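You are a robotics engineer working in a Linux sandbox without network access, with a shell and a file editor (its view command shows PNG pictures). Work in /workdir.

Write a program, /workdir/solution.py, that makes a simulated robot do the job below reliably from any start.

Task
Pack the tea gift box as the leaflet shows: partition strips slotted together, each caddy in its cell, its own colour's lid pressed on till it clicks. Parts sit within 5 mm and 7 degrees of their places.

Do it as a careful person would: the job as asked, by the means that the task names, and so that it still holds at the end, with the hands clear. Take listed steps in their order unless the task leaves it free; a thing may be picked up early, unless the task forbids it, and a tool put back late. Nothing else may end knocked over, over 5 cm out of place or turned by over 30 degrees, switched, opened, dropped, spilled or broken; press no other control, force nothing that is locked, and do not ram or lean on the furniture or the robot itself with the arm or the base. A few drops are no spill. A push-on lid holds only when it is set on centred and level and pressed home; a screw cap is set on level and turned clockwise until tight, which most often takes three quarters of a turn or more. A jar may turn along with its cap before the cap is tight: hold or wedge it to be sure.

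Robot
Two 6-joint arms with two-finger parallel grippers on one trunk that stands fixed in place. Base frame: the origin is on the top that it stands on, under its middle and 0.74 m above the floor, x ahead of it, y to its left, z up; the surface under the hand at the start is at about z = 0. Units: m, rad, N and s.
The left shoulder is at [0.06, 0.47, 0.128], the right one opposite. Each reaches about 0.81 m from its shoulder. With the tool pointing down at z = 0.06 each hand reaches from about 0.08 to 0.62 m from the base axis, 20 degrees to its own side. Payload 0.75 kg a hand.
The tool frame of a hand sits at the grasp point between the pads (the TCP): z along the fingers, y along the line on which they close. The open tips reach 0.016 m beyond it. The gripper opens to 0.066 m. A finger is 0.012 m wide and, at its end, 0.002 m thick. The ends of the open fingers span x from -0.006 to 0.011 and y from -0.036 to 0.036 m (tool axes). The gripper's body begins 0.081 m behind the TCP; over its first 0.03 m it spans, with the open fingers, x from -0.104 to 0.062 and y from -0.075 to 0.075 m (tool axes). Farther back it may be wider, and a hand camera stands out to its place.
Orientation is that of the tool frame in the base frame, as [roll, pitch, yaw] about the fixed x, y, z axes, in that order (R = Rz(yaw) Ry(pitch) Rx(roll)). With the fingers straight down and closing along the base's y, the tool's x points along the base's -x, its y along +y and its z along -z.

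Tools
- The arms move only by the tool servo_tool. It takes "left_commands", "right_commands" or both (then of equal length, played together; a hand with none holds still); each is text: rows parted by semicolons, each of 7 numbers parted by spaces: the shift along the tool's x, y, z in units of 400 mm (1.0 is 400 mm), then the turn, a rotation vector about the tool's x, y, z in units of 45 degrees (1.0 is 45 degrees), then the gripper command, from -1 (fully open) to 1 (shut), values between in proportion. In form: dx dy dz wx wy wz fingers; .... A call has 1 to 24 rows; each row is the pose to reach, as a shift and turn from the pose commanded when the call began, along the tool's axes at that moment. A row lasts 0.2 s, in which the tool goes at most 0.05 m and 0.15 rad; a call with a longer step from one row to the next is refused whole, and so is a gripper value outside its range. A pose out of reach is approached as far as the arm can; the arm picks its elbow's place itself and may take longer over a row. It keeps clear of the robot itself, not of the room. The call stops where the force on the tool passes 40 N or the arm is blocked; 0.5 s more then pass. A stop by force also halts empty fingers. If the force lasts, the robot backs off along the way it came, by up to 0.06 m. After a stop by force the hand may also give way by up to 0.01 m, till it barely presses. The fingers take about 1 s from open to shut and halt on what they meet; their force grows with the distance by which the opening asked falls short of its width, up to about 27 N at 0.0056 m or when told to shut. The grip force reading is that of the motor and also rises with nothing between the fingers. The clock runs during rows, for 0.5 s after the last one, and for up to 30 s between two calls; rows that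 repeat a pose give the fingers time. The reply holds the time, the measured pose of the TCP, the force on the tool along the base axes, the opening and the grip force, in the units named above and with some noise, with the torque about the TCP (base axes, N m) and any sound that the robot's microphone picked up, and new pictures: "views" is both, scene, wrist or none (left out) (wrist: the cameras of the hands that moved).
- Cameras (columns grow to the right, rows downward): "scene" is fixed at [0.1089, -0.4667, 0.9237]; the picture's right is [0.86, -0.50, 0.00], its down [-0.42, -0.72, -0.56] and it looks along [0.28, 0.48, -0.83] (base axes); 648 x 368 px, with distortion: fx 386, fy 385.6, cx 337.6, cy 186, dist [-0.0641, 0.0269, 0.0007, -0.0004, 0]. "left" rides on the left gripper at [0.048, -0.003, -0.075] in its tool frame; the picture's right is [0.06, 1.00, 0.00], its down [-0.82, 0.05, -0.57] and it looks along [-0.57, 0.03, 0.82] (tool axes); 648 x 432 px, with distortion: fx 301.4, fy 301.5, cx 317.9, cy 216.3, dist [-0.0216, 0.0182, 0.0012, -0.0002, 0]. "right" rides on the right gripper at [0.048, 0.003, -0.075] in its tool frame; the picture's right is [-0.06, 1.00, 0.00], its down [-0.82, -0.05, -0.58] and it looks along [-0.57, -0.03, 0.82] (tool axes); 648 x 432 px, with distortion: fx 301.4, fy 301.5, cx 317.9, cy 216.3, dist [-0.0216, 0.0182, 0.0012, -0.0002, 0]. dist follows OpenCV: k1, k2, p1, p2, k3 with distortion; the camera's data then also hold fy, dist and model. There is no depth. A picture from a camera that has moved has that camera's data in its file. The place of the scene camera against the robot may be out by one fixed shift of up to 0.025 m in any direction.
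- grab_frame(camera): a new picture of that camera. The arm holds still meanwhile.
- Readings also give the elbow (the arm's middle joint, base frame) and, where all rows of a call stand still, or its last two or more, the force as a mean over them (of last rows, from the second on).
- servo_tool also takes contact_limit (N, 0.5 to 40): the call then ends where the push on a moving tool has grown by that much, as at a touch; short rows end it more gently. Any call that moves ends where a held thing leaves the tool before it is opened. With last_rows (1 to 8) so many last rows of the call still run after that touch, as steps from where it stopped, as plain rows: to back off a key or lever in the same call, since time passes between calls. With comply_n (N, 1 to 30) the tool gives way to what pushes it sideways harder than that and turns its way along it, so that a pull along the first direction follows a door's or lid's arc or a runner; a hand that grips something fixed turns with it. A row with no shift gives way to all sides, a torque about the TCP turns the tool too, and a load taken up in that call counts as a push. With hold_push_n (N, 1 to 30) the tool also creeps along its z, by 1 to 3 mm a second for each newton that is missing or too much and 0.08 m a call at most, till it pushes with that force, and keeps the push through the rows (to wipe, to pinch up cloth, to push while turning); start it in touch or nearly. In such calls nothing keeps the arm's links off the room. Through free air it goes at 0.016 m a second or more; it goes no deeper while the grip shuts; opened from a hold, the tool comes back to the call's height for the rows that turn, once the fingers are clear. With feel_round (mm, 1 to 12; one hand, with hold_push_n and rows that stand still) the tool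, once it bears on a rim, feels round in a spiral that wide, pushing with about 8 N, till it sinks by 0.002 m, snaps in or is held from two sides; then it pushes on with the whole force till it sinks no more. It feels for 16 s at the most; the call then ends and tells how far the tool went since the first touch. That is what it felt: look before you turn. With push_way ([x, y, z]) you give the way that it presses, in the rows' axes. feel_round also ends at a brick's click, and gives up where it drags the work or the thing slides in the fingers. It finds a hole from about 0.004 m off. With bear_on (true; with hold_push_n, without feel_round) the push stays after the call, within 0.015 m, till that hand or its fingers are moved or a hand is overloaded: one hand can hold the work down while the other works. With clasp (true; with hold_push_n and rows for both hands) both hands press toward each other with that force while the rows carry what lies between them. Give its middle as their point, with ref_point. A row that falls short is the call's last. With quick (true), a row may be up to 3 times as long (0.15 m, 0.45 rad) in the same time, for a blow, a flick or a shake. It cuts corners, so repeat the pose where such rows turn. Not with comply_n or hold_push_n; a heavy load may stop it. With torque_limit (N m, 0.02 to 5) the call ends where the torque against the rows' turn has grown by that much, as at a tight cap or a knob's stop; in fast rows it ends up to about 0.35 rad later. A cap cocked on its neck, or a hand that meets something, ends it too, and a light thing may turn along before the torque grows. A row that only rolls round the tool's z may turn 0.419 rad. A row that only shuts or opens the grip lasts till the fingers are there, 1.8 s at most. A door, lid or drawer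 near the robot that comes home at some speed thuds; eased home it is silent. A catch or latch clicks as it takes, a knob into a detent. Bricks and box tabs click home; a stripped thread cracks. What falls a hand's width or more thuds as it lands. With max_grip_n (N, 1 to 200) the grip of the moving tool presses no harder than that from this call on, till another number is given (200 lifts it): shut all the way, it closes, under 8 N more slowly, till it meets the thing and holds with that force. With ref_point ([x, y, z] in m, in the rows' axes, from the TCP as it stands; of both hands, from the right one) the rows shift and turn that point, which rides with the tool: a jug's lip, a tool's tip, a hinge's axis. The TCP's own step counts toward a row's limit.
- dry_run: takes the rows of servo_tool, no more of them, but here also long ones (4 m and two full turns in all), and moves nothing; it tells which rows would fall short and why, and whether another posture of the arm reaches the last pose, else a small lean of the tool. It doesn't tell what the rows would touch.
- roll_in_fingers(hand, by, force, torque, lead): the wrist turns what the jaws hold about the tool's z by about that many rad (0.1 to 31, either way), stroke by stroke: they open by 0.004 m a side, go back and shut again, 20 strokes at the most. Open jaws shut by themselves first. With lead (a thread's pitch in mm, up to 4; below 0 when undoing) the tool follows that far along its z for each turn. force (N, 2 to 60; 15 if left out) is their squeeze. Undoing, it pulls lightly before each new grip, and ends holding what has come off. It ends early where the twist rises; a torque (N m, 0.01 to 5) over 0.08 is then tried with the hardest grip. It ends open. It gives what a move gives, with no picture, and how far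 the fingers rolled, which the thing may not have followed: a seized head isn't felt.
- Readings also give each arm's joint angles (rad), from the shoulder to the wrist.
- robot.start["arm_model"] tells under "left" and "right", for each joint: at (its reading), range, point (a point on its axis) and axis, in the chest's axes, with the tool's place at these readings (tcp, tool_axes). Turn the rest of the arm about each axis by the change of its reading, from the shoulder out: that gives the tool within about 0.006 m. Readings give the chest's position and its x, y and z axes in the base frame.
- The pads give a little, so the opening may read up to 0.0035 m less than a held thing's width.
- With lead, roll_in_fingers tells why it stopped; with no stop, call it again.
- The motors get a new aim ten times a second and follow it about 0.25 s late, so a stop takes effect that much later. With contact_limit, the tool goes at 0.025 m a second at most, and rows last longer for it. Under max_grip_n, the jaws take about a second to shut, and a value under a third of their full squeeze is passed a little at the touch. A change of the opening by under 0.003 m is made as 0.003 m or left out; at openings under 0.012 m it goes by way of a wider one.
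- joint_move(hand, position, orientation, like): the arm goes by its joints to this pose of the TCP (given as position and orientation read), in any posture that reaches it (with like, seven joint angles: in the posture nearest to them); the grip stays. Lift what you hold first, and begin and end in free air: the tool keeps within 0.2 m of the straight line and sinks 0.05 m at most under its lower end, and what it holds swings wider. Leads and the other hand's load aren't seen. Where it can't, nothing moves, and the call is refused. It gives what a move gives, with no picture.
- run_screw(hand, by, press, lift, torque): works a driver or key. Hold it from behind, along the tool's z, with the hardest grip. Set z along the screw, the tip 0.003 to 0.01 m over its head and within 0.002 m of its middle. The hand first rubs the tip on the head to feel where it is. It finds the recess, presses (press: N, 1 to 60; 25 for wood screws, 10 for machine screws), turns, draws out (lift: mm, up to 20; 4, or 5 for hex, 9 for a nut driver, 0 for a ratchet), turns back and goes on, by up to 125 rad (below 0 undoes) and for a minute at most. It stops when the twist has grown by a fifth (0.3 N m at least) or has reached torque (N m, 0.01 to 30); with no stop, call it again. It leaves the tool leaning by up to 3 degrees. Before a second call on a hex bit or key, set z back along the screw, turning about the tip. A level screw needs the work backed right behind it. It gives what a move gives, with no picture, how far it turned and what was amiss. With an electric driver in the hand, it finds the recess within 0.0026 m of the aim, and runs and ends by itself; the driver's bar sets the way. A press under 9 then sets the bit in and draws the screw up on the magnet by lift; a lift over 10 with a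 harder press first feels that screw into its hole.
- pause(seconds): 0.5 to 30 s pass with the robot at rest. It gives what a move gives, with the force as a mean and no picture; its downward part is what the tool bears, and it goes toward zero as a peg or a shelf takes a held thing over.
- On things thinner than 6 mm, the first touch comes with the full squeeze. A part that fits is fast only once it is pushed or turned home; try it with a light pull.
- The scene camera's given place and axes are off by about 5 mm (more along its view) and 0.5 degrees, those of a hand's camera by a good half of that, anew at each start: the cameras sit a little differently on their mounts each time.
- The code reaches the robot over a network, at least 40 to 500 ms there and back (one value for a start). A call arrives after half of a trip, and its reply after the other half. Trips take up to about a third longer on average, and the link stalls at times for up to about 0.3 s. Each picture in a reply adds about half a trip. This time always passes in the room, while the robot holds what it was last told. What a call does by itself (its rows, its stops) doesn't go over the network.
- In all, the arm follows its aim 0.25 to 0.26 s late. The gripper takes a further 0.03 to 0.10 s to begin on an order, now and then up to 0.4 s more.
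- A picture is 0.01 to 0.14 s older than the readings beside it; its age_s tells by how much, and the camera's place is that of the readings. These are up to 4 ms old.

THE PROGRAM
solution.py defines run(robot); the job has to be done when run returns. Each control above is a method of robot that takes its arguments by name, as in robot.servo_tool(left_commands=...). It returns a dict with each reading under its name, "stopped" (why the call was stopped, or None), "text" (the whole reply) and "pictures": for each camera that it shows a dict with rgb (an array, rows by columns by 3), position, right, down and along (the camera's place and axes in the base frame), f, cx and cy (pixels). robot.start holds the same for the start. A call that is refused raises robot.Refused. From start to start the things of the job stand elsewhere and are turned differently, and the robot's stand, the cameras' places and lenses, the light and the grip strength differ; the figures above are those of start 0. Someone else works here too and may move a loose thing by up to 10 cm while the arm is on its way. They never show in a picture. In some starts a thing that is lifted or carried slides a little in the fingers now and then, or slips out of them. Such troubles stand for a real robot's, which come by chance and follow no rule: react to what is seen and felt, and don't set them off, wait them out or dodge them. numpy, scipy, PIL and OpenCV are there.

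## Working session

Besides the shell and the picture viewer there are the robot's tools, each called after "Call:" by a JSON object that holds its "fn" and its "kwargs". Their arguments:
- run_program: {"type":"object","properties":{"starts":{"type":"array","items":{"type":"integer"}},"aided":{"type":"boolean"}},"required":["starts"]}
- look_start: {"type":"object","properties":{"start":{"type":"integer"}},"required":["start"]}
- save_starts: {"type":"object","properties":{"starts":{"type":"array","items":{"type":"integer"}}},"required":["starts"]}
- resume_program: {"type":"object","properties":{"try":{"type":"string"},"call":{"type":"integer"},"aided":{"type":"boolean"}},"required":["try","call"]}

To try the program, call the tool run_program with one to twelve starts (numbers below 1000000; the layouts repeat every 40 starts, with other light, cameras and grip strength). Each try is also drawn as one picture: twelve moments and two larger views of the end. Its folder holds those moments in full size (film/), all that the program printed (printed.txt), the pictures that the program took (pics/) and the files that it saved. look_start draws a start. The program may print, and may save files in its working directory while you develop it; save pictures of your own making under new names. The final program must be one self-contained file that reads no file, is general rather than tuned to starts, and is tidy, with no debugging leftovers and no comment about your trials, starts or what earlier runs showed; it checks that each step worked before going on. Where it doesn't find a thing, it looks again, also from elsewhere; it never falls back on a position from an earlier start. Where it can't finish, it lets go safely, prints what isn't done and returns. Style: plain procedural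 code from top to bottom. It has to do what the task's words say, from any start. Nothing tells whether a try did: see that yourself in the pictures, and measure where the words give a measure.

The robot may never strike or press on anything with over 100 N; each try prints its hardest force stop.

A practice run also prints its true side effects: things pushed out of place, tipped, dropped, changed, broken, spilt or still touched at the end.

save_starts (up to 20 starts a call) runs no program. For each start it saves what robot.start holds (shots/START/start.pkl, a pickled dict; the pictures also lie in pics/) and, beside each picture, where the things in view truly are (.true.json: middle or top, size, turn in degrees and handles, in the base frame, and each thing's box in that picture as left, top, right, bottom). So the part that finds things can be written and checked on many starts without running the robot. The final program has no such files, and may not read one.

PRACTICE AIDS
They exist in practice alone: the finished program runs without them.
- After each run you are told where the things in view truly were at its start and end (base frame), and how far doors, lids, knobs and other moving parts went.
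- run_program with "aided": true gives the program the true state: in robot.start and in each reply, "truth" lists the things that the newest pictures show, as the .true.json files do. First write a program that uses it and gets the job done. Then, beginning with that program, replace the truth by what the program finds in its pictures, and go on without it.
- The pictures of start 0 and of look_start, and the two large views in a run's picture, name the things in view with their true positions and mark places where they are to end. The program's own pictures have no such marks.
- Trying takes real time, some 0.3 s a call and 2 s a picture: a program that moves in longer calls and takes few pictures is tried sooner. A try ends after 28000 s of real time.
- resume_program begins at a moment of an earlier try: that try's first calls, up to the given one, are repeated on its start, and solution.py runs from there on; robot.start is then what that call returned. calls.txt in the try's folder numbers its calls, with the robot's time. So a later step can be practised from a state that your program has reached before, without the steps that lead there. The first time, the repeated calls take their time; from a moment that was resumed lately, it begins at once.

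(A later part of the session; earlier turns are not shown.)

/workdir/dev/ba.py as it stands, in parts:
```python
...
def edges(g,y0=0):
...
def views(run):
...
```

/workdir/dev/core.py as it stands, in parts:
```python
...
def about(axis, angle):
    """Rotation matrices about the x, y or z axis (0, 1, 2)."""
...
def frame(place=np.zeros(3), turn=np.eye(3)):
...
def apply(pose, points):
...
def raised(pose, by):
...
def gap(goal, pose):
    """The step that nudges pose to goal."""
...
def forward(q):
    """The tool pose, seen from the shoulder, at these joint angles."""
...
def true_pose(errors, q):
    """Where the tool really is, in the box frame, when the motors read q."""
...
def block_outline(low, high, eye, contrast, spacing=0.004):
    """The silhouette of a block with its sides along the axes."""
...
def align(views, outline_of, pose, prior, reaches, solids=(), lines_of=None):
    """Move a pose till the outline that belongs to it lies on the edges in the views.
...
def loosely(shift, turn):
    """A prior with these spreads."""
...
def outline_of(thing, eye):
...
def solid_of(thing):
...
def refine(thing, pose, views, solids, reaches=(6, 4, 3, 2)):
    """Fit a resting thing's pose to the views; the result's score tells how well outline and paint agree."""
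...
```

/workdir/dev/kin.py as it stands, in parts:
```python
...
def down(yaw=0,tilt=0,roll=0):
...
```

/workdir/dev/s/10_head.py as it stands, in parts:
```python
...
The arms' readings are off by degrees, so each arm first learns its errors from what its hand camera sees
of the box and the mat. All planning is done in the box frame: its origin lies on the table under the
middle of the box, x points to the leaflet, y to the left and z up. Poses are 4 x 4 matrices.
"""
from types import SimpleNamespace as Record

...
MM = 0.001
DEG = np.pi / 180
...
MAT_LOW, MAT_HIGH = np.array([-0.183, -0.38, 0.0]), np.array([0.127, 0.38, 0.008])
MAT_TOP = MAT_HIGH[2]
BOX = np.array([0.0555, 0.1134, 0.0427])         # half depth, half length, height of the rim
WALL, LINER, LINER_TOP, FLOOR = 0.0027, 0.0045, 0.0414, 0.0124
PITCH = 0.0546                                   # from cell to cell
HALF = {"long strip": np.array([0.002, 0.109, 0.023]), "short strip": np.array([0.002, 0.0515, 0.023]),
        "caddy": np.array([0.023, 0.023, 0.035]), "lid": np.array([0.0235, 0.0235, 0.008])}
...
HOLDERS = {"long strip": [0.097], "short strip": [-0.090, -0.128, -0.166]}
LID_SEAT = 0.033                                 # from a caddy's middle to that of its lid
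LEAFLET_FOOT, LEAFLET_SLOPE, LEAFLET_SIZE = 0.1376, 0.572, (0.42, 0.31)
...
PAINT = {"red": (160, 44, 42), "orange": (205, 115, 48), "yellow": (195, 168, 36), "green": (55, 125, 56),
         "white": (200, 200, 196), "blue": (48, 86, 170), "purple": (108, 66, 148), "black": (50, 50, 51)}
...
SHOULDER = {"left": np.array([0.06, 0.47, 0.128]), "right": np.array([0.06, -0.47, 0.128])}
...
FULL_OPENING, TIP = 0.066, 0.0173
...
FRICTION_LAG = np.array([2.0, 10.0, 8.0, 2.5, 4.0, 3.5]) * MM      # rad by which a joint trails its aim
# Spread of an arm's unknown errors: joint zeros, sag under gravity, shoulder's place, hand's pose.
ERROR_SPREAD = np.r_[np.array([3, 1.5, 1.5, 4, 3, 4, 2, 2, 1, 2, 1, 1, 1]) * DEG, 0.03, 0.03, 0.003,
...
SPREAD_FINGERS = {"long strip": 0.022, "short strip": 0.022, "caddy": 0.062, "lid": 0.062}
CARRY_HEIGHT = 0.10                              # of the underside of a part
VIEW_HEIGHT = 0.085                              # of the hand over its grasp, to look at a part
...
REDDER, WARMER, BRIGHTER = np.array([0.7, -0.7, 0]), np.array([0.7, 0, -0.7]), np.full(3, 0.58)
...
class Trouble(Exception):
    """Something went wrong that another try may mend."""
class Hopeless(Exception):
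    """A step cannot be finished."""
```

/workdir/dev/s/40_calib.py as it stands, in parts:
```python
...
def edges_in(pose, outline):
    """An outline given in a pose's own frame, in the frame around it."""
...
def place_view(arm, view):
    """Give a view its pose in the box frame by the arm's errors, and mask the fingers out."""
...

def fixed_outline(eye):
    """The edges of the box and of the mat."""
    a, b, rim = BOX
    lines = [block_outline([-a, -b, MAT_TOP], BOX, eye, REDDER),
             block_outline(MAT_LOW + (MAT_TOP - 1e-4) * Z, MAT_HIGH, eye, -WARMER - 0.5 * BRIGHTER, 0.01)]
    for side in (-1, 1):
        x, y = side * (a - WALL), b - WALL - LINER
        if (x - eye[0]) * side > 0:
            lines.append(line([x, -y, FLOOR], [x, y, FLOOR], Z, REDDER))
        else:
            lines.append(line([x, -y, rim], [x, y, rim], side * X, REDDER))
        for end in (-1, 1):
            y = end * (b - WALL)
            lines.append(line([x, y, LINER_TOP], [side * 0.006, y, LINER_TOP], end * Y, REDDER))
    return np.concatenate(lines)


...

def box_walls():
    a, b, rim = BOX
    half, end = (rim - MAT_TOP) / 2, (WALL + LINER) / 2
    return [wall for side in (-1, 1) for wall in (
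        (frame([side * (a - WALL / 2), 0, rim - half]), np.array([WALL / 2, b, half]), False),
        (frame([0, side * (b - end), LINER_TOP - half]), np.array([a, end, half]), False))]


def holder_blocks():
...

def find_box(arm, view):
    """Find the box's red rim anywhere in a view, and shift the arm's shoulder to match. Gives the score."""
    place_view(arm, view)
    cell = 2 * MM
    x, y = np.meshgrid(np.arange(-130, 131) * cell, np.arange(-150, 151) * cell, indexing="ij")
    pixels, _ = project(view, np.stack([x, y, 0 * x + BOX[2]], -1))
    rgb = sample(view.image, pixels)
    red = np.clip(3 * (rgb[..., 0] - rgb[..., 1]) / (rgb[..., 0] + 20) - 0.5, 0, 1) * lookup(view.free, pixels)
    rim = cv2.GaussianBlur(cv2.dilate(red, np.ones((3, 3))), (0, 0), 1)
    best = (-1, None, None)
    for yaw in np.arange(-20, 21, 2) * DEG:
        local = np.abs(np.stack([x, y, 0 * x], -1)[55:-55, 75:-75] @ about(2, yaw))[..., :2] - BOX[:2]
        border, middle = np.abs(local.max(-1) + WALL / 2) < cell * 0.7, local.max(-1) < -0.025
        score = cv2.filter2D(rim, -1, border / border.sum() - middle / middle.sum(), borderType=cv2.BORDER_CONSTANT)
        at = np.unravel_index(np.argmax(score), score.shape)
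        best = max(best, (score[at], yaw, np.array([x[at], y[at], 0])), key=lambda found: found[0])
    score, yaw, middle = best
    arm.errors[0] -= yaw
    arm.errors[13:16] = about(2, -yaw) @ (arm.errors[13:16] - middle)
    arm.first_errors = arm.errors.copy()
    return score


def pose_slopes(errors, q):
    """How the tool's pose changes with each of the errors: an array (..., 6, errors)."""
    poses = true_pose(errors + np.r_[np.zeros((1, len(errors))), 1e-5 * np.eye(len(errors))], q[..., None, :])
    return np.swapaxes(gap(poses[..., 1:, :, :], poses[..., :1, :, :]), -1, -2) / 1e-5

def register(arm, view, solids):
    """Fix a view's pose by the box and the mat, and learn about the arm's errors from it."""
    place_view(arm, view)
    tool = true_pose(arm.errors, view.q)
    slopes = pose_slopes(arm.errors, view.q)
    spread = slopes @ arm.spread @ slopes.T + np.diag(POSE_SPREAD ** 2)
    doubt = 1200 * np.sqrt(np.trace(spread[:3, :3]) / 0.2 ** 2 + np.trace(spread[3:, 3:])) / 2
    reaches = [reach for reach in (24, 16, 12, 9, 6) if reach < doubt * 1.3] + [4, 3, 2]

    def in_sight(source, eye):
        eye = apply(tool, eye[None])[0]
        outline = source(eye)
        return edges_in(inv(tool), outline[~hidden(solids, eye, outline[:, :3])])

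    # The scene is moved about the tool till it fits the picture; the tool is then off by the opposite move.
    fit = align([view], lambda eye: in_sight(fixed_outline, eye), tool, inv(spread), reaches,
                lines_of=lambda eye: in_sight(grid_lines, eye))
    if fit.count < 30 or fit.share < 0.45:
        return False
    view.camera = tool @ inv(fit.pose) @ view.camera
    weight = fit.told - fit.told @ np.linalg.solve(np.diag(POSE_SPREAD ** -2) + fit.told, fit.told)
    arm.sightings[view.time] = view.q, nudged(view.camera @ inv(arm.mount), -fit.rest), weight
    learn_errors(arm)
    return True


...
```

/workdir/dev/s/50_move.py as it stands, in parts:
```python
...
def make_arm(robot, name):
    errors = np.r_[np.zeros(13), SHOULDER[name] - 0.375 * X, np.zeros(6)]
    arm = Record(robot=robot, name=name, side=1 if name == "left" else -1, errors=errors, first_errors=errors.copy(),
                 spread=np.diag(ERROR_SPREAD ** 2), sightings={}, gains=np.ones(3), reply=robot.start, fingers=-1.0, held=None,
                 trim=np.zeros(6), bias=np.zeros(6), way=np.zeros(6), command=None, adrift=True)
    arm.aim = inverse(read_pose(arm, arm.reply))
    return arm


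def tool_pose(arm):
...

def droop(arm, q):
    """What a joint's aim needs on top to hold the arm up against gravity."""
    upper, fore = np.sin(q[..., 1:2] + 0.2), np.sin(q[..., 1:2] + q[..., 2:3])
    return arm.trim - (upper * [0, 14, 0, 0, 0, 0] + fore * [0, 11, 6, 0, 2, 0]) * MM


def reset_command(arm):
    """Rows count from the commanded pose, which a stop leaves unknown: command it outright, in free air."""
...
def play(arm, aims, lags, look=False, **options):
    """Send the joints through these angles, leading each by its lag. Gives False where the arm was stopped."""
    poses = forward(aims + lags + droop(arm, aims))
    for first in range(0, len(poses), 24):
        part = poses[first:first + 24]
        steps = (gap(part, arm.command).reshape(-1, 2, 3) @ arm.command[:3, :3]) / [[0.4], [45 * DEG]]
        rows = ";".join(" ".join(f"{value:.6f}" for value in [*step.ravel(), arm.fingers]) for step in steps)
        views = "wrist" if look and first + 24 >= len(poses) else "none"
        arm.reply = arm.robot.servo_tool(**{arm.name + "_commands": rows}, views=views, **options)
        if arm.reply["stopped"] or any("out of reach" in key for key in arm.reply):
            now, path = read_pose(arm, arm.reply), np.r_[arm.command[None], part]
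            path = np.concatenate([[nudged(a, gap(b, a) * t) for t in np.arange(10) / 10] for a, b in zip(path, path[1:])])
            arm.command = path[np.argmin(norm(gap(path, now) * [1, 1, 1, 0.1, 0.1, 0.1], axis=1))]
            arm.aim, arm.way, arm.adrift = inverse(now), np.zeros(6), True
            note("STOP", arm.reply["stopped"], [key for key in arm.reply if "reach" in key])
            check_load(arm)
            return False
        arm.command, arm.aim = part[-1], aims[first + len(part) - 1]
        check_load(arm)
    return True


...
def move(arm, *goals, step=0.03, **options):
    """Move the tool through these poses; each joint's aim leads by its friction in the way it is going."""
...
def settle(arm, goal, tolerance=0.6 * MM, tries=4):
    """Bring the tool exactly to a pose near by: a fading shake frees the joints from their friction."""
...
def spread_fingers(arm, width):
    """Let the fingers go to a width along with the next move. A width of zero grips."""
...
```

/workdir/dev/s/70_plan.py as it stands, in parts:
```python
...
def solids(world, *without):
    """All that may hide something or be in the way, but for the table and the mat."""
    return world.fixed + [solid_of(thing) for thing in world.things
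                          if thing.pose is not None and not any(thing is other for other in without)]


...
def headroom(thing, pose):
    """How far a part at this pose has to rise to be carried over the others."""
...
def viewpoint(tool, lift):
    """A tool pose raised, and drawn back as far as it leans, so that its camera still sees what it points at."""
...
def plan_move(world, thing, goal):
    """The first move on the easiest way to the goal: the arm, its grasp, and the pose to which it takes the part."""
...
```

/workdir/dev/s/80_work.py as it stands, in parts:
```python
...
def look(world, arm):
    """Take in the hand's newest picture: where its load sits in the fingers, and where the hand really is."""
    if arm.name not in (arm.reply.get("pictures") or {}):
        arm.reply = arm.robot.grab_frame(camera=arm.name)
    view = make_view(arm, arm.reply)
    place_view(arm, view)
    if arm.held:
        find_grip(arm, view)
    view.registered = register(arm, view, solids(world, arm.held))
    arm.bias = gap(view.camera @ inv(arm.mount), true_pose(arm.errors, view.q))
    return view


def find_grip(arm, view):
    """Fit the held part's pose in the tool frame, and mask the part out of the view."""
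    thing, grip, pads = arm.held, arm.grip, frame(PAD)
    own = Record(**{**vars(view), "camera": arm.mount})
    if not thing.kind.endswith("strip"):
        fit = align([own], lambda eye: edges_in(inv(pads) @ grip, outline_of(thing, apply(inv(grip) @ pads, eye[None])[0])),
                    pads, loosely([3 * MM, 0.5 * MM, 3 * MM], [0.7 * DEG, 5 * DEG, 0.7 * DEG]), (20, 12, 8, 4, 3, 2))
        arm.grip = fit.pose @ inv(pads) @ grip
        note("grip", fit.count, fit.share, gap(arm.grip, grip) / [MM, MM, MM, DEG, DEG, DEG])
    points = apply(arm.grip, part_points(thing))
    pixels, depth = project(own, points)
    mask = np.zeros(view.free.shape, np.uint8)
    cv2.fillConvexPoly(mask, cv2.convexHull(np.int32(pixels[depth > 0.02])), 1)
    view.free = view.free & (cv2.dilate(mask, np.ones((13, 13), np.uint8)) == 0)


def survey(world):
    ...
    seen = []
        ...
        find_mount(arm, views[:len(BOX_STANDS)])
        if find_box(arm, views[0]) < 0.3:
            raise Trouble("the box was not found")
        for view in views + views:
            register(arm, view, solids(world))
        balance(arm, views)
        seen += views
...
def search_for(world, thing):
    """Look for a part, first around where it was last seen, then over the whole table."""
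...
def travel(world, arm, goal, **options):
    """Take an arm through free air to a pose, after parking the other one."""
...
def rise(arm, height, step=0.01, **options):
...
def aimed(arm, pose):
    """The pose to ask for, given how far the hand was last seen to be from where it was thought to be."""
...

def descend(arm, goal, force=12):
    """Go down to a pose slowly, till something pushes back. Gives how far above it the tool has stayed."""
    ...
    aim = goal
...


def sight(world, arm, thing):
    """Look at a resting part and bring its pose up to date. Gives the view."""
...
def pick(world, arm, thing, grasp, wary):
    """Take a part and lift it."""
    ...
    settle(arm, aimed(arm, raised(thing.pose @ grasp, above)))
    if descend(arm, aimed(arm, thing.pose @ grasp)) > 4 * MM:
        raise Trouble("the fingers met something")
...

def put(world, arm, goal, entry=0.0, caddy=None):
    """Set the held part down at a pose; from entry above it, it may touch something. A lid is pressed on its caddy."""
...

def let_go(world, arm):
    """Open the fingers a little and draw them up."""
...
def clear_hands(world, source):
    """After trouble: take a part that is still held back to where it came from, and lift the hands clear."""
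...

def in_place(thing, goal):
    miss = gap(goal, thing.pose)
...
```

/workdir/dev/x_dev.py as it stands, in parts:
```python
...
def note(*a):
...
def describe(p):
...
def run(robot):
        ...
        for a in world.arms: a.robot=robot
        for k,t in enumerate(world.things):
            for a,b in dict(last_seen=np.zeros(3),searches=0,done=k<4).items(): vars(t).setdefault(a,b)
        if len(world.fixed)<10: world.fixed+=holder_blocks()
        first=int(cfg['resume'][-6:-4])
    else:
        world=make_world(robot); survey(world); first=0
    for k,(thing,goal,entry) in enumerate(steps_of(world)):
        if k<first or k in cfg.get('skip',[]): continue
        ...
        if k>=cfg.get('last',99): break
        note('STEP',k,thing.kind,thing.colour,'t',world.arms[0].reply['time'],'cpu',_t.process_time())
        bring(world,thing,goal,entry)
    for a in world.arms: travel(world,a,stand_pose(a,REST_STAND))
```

```bash
cd /workdir/dev; python - <<'EOF'
s=open('s/10_head.py').read()
s=s.replace("LID_SEAT = 0.033 ","LID_SEAT = 0.032 ")
s=s.replace('''# Spread of an arm's''','''STIFFNESS = np.array([43, 265, 227, 78, 37, 10])                   # N m per rad
# Spread of an arm's''')
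s=s.replace('''of the box and the mat. All planning is done in the box frame: its origin lies on the table under the
middle of the box, x points to the leaflet, y to the left and z up. Poses are 4 x 4 matrices.''','''of the box and the mat. All planning is done in the table frame: its origin lies on the table under the
middle of the box as it was found, x points to the leaflet, y to the left and z up. Poses are 4 x 4 matrices.''')
open('s/10_head.py','w').write(s)
for f in ('20_geom','40_calib'):
    s=open(f's/{f}.py').read().replace("in the box frame","in the table frame"); open(f's/{f}.py','w').write(s)

s=open('s/40_calib.py').read()
s=s.replace('''def fixed_outline(eye):
    """The edges of the box and of the mat."""
    a, b, rim = BOX
    lines = [block_outline([-a, -b, MAT_TOP], BOX, eye, REDDER),
             block_outline(MAT_LOW + (MAT_TOP - 1e-4) * Z, MAT_HIGH, eye, -WARMER - 0.5 * BRIGHTER, 0.01)]
''','''def seen_from(pose, outline_of, eye):
    """The outline of something at a pose, in the frame around it."""
    return edges_in(pose, outline_of((eye - pose[:3, 3]) @ pose[:3, :3]))


def mat_outline(eye):
    return block_outline(MAT_LOW + (MAT_TOP - 1e-4) * Z, MAT_HIGH, eye, -WARMER - 0.5 * BRIGHTER, 0.01)


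def box_outline(eye):
    a, b, rim = BOX
    lines = [block_outline([-a, -b, MAT_TOP], BOX, eye, REDDER)]
''')
s=s.replace('''def box_walls():''','''def box_walls(box):''').replace("(frame([side * (a - WALL / 2), 0, rim - half])","(box @ frame([side * (a - WALL / 2), 0, rim - half])").replace("(frame([0, side * (b - end), LINER_TOP - half])","(box @ frame([0, side * (b - end), LINER_TOP - half])")
s=s.replace('''def find_box(arm, view):
    """Find the box's red rim anywhere in a view, and shift the arm's shoulder to match. Gives the score."""
    place_view(arm, view)
''','''def find_box(view):
    """The pose of the box by its red rim, anywhere in a view; None if it is not there."""
''')
s=s.replace('''    score, yaw, middle = best
    arm.errors[0] -= yaw
    arm.errors[13:16] = about(2, -yaw) @ (arm.errors[13:16] - middle)
    arm.first_errors = arm.errors.copy()
    return score
''','''    score, yaw, middle = best
    return frame(middle, about(2, yaw)) if score > 0.3 else None


def centre_on(arm, box):
    """Shift and turn an arm's shoulder so that a box seen at this pose comes to the origin."""
    arm.errors[0] -= np.arctan2(box[1, 0], box[0, 0])
    arm.errors[13:16] = (arm.errors[13:16] - box[:3, 3]) @ box[:3, :3]
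    arm.first_errors = arm.errors.copy()
''')
s=s.replace("def register(arm, view, solids):","def register(arm, view, box, solids):")
s=s.replace('''    # The scene is moved''','''    def edges(eye):
        return np.r_[mat_outline(eye), seen_from(box, box_outline, eye)]

    # The scene is moved''').replace("in_sight(fixed_outline, eye)","in_sight(edges, eye)")
open('s/40_calib.py','w').write(s)

s=open('s/50_move.py').read()
s=s.replace('''        if arm.reply["stopped"] or any(''','''        arm.heard += str(arm.reply.get("heard", ""))
        if arm.reply["stopped"] or any(''').replace("fingers=-1.0, held=None,",'fingers=-1.0, held=None, heard="",')
s=s.replace('''def droop(''','''def push(arm):
    """The force with which the tool bears down."""
    return arm.reply[arm.name + "_contact_force"][2]


def droop(''')
open('s/50_move.py','w').write(s)

s=open('s/70_plan.py').read()
s=s.replace('''    return world.fixed + [solid_of(thing) for thing in world.things
                          if thing.pose is not None and not any(thing is other for other in without)]
''','''    things = [thing for thing in world.things if thing.pose is not None and not any(thing is other for other in without)]
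    return world.fixed + box_walls(world.box) + [solid_of(thing) for thing in things]
''')
open('s/70_plan.py','w').write(s)

s=open('s/80_work.py').read()
s=s.replace('''    view.registered = register(arm, view, solids(world, arm.held))
    arm.bias = gap(view.camera @ inv(arm.mount), true_pose(arm.errors, view.q))
    return view
''','''    view.registered = register(arm, view, world.box, solids(world, arm.held))
    arm.bias = gap(view.camera @ inv(arm.mount), true_pose(arm.errors, view.q))
    if view.registered and norm(view.camera[:2, 3] - world.box[:2, 3]) < 0.2:
        track_box(world, view, solids(world, arm.held))
    return view


def track_box(world, view, hiders):
    """The box stands loose on the mat: follow it, and with it what it holds."""
    fit = align([view], box_outline, world.box, loosely([MM, MM, 0.01 * MM], [1e-4, 1e-4, 0.4 * DEG]), (5, 3, 2), hiders)
    note("box", fit.count, fit.share, gap(fit.pose, np.eye(4))[[0, 1, 5]] / [MM, MM, DEG])
    if fit.count > 30 and fit.share > 0.5:
        for thing in world.things:
            if thing.done:
                thing.pose = fit.pose @ inv(world.box) @ thing.pose
        world.box = fit.pose
''')
s=s.replace('''lambda eye: edges_in(inv(pads) @ grip, outline_of(thing, apply(inv(grip) @ pads, eye[None])[0])),''','''lambda eye: seen_from(inv(pads) @ grip, partial(outline_of, thing), eye),''')
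s=s.replace('''        if find_box(arm, views[0]) < 0.3:
            raise Trouble("the box was not found")
        for view in views + views:
            register(arm, view, solids(world))
''','''        place_view(arm, views[0])
        box = find_box(views[0])
        if box is None:
            raise Hopeless("the box was not found")
        centre_on(arm, box)
        for view in views + views:
            register(arm, view, world.box, solids(world))
''')
a=s.index('def descend('); b=s.index('def sight(')
s=s[:a]+'''def descend(arm, goal, entry=None):
    """Go down to a pose, by way of a stop just past the height at which something may be in the way.

    Gives how far above the pose the tool has stayed.
    """
    lead = 0.0
    for height in [entry - 5 * MM, 0.0] if entry and entry > 8 * MM else [0.0]:
        for _ in range(3):
            free = move(arm, raised(goal, height - lead), step=0.006)
            short = tool_pose(arm)[2, 3] - goal[2, 3] - height
            if short < 1.2 * MM or not free or push(arm) > 11:
                break
            lead += min(short, 3 * MM)
        if short > 3 * MM:
            break
    note("down", gap(goal, tool_pose(arm)) / [MM, MM, MM, DEG, DEG, DEG], push(arm), lead / MM)
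    return short + height


'''+s[b:]
s=s.replace("if descend(arm, aimed(arm, thing.pose @ grasp)) > 4 * MM:","if descend(arm, aimed(arm, thing.pose @ grasp), above - 0.010) > 4 * MM:")
a=s.index('def put('); b=s.index('def let_go(')
s=s[:a]+'''def seat_of(world, thing):
    """The pose at which a part belongs; a lid belongs on its caddy, wherever in its cell that stands."""
    seat = world.box @ thing.place
    if thing.kind == "lid":
        seat[:2, 3] = part(world, "caddy", thing.colour).pose[:2, 3]
    return seat


def put(world, arm, goal, final=False):
    """Set the held part down at a pose. Its final pose goes along with the box."""
    thing, entry = arm.held, ENTRY[arm.held.kind] if final else 0.0
    spin = inv(seat_of(world, thing)) @ goal if final else None
    travel(world, arm, raised(goal @ inv(arm.grip), headroom(thing, goal)))
    for _ in range(3):
        move(arm, aimed(arm, raised(goal, entry + 0.010) @ inv(arm.grip)), step=0.015, look=True)
        view = look(world, arm)
        note("put", view.registered, arm.bias / [MM, MM, MM, DEG, DEG, DEG])
        if final and thing.kind == "lid":
            caddy = part(world, "caddy", thing.colour)
            fit = refine(caddy, caddy.pose, [view], solids(world, caddy, thing))
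            note("caddy", fit.count, fit.share, gap(fit.pose, caddy.pose) / [MM, MM, MM, DEG, DEG, DEG])
            if fit.count > 15 and fit.share > 0.7:
                caddy.pose = fit.pose
        goal = seat_of(world, thing) @ spin if final else goal
        settle(arm, aimed(arm, raised(goal, entry + 0.007) @ inv(arm.grip)))
        short = descend(arm, aimed(arm, goal @ inv(arm.grip)), entry)
        if short < 4 * MM or not final:
            break
        note("JAM", short / MM)
        move(arm, aimed(arm, raised(goal, entry + 0.012) @ inv(arm.grip)), step=0.01)
        reset_command(arm)
    else:
        raise Trouble("it does not go in")
    let_go(world, arm)
    thing.pose = goal
    spread_fingers(arm, FULL_OPENING)
    reset_command(arm)
    move(arm, viewpoint(goal @ inv(arm.grip), VIEW_HEIGHT), step=0.02, look=True)
    sight(world, arm, thing)


def press(world, arm, lid):
    """Bear down on a lid with the fingertips, ever harder till it clicks."""
    turn = tool_pose(arm)[:3, :3]
    touch = aimed(arm, frame(lid.pose[:3, 3] + HALF["lid"][2] * Z - turn @ [0.006, 0, TIP], turn))
    spread_fingers(arm, 0.014)
    move(arm, raised(touch, 0.015), step=0.02)
    descend(arm, touch)
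    reach = gap(forward(arm.aim + 1e-5 * np.eye(6)), forward(arm.aim))[:, 2] / 1e-5
    arm.heard, loads = "", [0]
    for load in range(8, 70, 4):
        lags = -np.linspace(loads[-1], load, 3)[1:, None] * reach / STIFFNESS + arm.way * FRICTION_LAG
        free = play(arm, np.tile(arm.aim, (2, 1)), lags)
        loads.append(load)
        slid = gap(touch, tool_pose(arm))
        note("press", load, push(arm), slid / [MM, MM, MM, DEG, DEG, DEG], arm.heard)
        if not free or "snap" in arm.heard or push(arm) > 33 or norm(slid[:3]) > 0.01:
            break
    if not arm.adrift:
        play(arm, np.tile(arm.aim, (4, 1)), -np.linspace(loads[-1], 0, 5)[1:, None] * reach / STIFFNESS)
    rise(arm, 0.02)
    spread_fingers(arm, FULL_OPENING)
    reset_command(arm)
    move(arm, viewpoint(touch, VIEW_HEIGHT - 0.012), step=0.02, look=True)
    sight(world, arm, lid)
    return "snap" in arm.heard


'''+s[b:]
a=s.index('def in_place(')
s=s[:a]+'''def in_place(world, thing):
    miss = gap(seat_of(world, thing), thing.pose)
    return norm(miss[:3]) < 0.0045 and thing.pose[2, 2] > np.cos(5 * DEG)


def bring(world, thing):
    """Bring a part to its place, by way of other places where one hand cannot do it in one go."""
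    troubles, source = 0, None
    for _ in range(10):
        try:
            for other in world.things:
                if other.pose is None and (other is thing or other.searches < 2):
                    other.searches += 1
                    search_for(world, other)
            source = thing.pose
            arm, grasp, stop, final = plan_move(world, thing, seat_of(world, thing))
            note("plan", thing.kind, thing.colour, arm.name, final, describe(thing.pose @ grasp), describe(stop @ grasp))
            pick(world, arm, thing, grasp, wary=troubles == 0)
            put(world, arm, stop, final)
            if final and not in_place(world, thing):
                raise Trouble("it does not sit right")
            if final and thing.kind == "lid" and not press(world, arm, thing):
                raise Trouble("it does not click")
            if final:
                thing.done = True
                return
        except Trouble as trouble:
            print(f"{thing.colour} {thing.kind}: {trouble}")
            note("TROUBLE", trouble)
            troubles += 1
            clear_hands(world, source)
            if troubles > 3:
                break
    raise Hopeless("too many tries")


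def make_world(robot):
    strips = [(kind, "card", frame([x, 0, MAT_TOP + HALF[kind][2]])) for kind in HOLDERS for x in HOLDERS[kind]]
    rounds = [(kind, colour, None) for kind in ("caddy", "lid") for colour in PAINT]
    things = [Record(kind=kind, colour=colour, pose=pose, last_seen=np.zeros(3), searches=0, done=False)
              for kind, colour, pose in strips + rounds]
    return Record(arms=[make_arm(robot, name) for name in SHOULDER], things=things, fixed=holder_blocks(), box=np.eye(4))


def part(world, kind, colour):
    return next(thing for thing in world.things if (thing.kind, thing.colour) == (kind, colour))


def steps_of(world):
    """The parts in the order of the leaflet's steps; each is given its place in the box."""
    height = FLOOR + HALF["long strip"][2]
    places = [frame(height * Z)] + [frame([0, y * PITCH, height], about(2, 90 * DEG)) for y in (0, 1, -1)]
    steps = [thing for thing in world.things if thing.kind.endswith("strip")]
    for x, colours in ((PITCH / 2, world.layout[:4]), (-PITCH / 2, world.layout[4:])):
        for kind, above in (("caddy", 0), ("lid", LID_SEAT)):
            steps += [part(world, kind, colour) for colour in colours]
            places += [frame([x, (1.5 - k) * PITCH, FLOOR + HALF["caddy"][2] + above]) for k in range(4)]
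    for thing, place in zip(steps, places):
        thing.place = place
    return steps


'''
open('s/80_work.py','w').write(s)
s=open('s/10_head.py').read()
s=s.replace("from types import","from functools import partial\nfrom types import")
s=s.replace('''CARRY_HEIGHT =''','''ENTRY = {"long strip": 0.030, "short strip": 0.046, "caddy": 0.046, "lid": 0.011}    # first touch, above the place
CARRY_HEIGHT =''')
open('s/10_head.py','w').write(s)
s=open('x_dev.py').read()
a=s.index("        for k,t in enumerate(world.things)"); b=s.index("        first=int(")
s=s[:a]+s[b:]
s=s.replace("for k,(thing,goal,entry) in enumerate","for k,thing in enumerate").replace("bring(world,thing,goal,entry)","bring(world,thing)")
s=s.replace("world.arms[0].reply['time']","max(a.reply['time'] for a in world.arms)")
open('x_dev.py','w').write(s)
EOF
echo '{}' > cfg.json; python build.py x_dev; python -c "import core"
```

```text
(no output)
```

Call:
{"fn": "run_program", "kwargs": {"starts": [0,1,5], "aided": true}}

```text
start 0: the program crashed; ended at 1377 s after 635 calls; force stops 1, the hardest at 42 N; side effects: ts purple lid is still touched; picture: runs/017_start0/film.png
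truly, at the start (base frame, m): long partition strip middle [0.497, -0.05, 0.031], turned -90.0 degrees; short partition strip middle [0.234, -0.05, 0.031], turned -90.0 degrees; short partition strip middle [0.272, -0.05, 0.031], turned -90.0 degrees; short partition strip middle [0.31, -0.05, 0.031], turned -90.0 degrees; tea caddy middle [0.546, 0.212, 0.039], turned 67.0 degrees; tea caddy middle [0.25, 0.132, 0.043], turned 33.0 degrees; tea caddy middle [0.396, 0.265, 0.043], turned -111.0 degrees; tea caddy middle [0.474, 0.118, 0.043], turned -110.0 degrees; tea caddy middle [0.479, 0.288, 0.043], turned 65.0 degrees; tea caddy middle [0.372, 0.12, 0.043], turned -78.0 degrees; tea caddy middle [0.245, 0.289, 0.043], turned 71.0 degrees; tea caddy middle [0.166, 0.366, 0.035], turned 159.0 degrees; red caddy lid middle [0.372, -0.22, 0.016], turned -90.0 degrees; orange caddy lid middle [0.257, -0.301, 0.016], turned 14.0 degrees; green caddy lid middle [0.462, -0.387, 0.016], turned -55.0 degrees; white caddy lid middle [0.16, -0.168, 0.008], turned 2.0 degrees
truly, at the end (base frame, m): long partition strip middle [0.4, -0.049, 0.035], turned -89.0 degrees; short partition strip middle [0.401, -0.103, 0.035], turned -174.0 degrees; short partition strip middle [0.398, 0.004, 0.035], turned 2.0 degrees; short partition strip middle [0.4, -0.05, 0.035], turned -178.0 degrees; tea caddy middle [0.425, 0.033, 0.047], turned -21.0 degrees; tea caddy middle [0.427, -0.022, 0.047], turned 38.0 degrees; tea caddy middle [0.428, -0.075, 0.047], turned -140.0 degrees; tea caddy middle [0.431, -0.125, 0.047], turned -50.0 degrees; tea caddy middle [0.37, 0.03, 0.047], turned 66.0 degrees; tea caddy middle [0.372, -0.025, 0.047], turned -77.0 degrees; tea caddy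 middle [0.373, -0.079, 0.047], turned 27.0 degrees; tea caddy middle [0.373, -0.132, 0.047], turned 114.0 degrees; red caddy lid middle [0.425, 0.033, 0.078], turned -105.0 degrees; orange caddy lid middle [0.427, -0.022, 0.078], turned 17.0 degrees; yellow caddy lid middle [0.428, -0.075, 0.078], turned 40.0 degrees; green caddy lid middle [0.431, -0.125, 0.078], turned 35.0 degrees
Traceback (most recent call last):
  File "solution.py", line 1422, in run
    bring(world,thing)
    ~~~~~^^^^^^^^^^^^^
  File "solution.py", line 1350, in bring
    if final and thing.kind == "lid" and not press(world, arm, thing):
                                             ~~~~~^^^^^^^^^^^^^^^^^^^
  File "solution.py", line 1302, in press
    rise(arm, 0.02)
    ~~~~^^^^^^^^^^^
  File "solution.py", line 1176, in rise
    move(arm, raised(true_pose(arm.errors, arm.aim), height), step=step, **options)
    ~~~~^^^^^^^^^^^^^^^^^^^^^^^^^^^^^^^^^^^^^^^^^^^^^^^^^^^^^^^^^^^^^^^^^^^^^^^^^^^
  File "solution.py", line 623, in move
    return play(arm, aims, np.array(lags), **options)
  File "solution.py", line 568, in play
    arm.reply = arm.robot.servo_tool(**{arm.name + "_commands": rows}, views=views, **options)
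                ~~~~~~~~~~~~~~~~~~~~^^^^^^^^^^^^^^^^^^^^^^^^^^^^^^^^^^^^^^^^^^^^^^^^^^^^^^^^^^
  File "/workdir/dev/rec.py", line 11, in f
    r=getattr(s.r,name)(**kw); s.n+=1; s.dump(name,kw,r); return r
Refused: row 1 steps farther than a row can; nothing moved

start 1: the program ran to its end; ended at 1473 s after 640 calls; force stops 0; side effects: none; picture: runs/017_start1/film.png
truly, at the start (base frame, m): long partition strip middle [0.497, -0.05, 0.031], turned -90.0 degrees; short partition strip middle [0.234, -0.05, 0.031], turned -90.0 degrees; short partition strip middle [0.272, -0.05, 0.031], turned -90.0 degrees; short partition strip middle [0.31, -0.05, 0.031], turned -90.0 degrees; tea caddy middle [0.355, 0.193, 0.043], turned 21.0 degrees; tea caddy middle [0.192, 0.129, 0.038], turned -10.0 degrees; tea caddy middle [0.402, 0.296, 0.043], turned 69.0 degrees; tea caddy middle [0.474, 0.134, 0.043], turned -84.0 degrees; tea caddy middle [0.515, 0.209, 0.043], turned -114.0 degrees; tea caddy middle [0.372, 0.12, 0.043], turned -78.0 degrees; tea caddy middle [0.099, 0.197, 0.035], turned 62.0 degrees; tea caddy middle [0.255, 0.366, 0.035], turned -135.0 degrees; red caddy lid middle [0.369, -0.235, 0.016], turned 93.0 degrees; orange caddy lid middle [0.224, -0.389, 0.016], turned 111.0 degrees; green caddy lid middle [0.454, -0.329, 0.016], turned -143.0 degrees; white caddy lid middle [0.115, -0.153, 0.008], turned 9.0 degrees
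truly, at the end (base frame, m): long partition strip middle [0.401, -0.05, 0.035], turned -90.0 degrees; short partition strip middle [0.401, -0.104, 0.035], turned -180.0 degrees; short partition strip middle [0.401, 0.004, 0.035], turned 0.0 degrees; short partition strip middle [0.401, -0.051, 0.035], turned -180.0 degrees; tea caddy middle [0.427, 0.032, 0.047], turned 40.0 degrees; tea caddy middle [0.427, -0.023, 0.047], turned 110.0 degrees; tea caddy middle [0.427, -0.078, 0.047], turned 38.0 degrees; tea caddy middle [0.429, -0.131, 0.047], turned -70.0 degrees; tea caddy middle [0.374, 0.03, 0.047], turned -98.0 degrees; tea caddy middle [0.373, -0.023, 0.047], turned -45.0 degrees; tea caddy middle [0.375, -0.077, 0.047], turned 122.0 degrees; tea caddy middle [0.376, -0.13, 0.047], turned -162.0 degrees; red caddy lid middle [0.427, 0.032, 0.078], turned 80.0 degrees; orange caddy lid middle [0.427, -0.023, 0.078], turned 111.0 degrees; yellow caddy lid middle [0.427, -0.078, 0.078], turned 90.0 degrees; green caddy lid middle [0.429, -0.131, 0.078], turned -98.0 degrees
green caddy: it is not where it was
black caddy: it is not where it was
black lid: it does not go in

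start 5: the program crashed; ended at 798 s after 349 calls; force stops 0; side effects: none; picture: runs/017_start5/film.png
truly, at the start (base frame, m): long partition strip middle [0.497, 0.05, 0.031], turned -90.0 degrees; short partition strip middle [0.234, 0.05, 0.031], turned -90.0 degrees; short partition strip middle [0.272, 0.05, 0.031], turned -90.0 degrees; short partition strip middle [0.31, 0.05, 0.031], turned -90.0 degrees; tea caddy middle [0.359, 0.365, 0.043], turned 171.0 degrees; tea caddy middle [0.163, 0.252, 0.023], turned 84.0 degrees; tea caddy middle [0.445, 0.406, 0.043], turned -53.0 degrees; tea caddy middle [0.454, 0.251, 0.043], turned -5.0 degrees; tea caddy middle [0.578, 0.309, 0.023], turned -89.0 degrees; tea caddy middle [0.376, 0.244, 0.043], turned 118.0 degrees; tea caddy middle [0.289, 0.312, 0.043], turned 69.0 degrees; tea caddy middle [0.157, 0.349, 0.035], turned 56.0 degrees; red caddy lid middle [0.372, -0.12, 0.016], turned -90.0 degrees; orange caddy lid middle [0.253, -0.192, 0.016], turned 47.0 degrees; yellow caddy lid middle [0.26, -0.049, 0.016], turned 82.0 degrees; green caddy lid middle [0.442, -0.249, 0.016], turned 91.0 degrees
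truly, at the end (base frame, m): long partition strip middle [0.402, 0.049, 0.035], turned -90.0 degrees; short partition strip middle [0.402, -0.006, 0.035], turned 0.0 degrees; short partition strip middle [0.402, 0.103, 0.035], turned 2.0 degrees; short partition strip middle [0.402, 0.049, 0.035], turned 0.0 degrees; tea caddy middle [0.428, 0.131, 0.047], turned -159.0 degrees; tea caddy middle [0.252, 0.149, 0.043], turned 75.0 degrees; tea caddy middle [0.445, 0.406, 0.043], turned -53.0 degrees; tea caddy middle [0.454, 0.251, 0.043], turned -5.0 degrees; tea caddy middle [0.578, 0.309, 0.023], turned -89.0 degrees; tea caddy middle [0.376, 0.244, 0.043], turned 118.0 degrees; tea caddy middle [0.289, 0.312, 0.043], turned 69.0 degrees; tea caddy middle [0.157, 0.349, 0.035], turned 56.0 degrees; red caddy lid middle [0.372, -0.12, 0.016], turned -90.0 degrees; orange caddy lid middle [0.253, -0.192, 0.016], turned 47.0 degrees; yellow caddy lid middle [0.26, -0.049, 0.016], turned 82.0 degrees; green caddy lid middle [0.442, -0.249, 0.016], turned 91.0 degrees
orange caddy: it does not go in
orange caddy: it does not go in
orange caddy: it does not go in
orange caddy: it does not go in
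Traceback (most recent call last):
  File "solution.py", line 1422, in run
    bring(world,thing)
    ~~~~~^^^^^^^^^^^^^
  File "solution.py", line 1362, in bring
    raise Hopeless("too many tries")
<run_path>.Hopeless: too many tries
```

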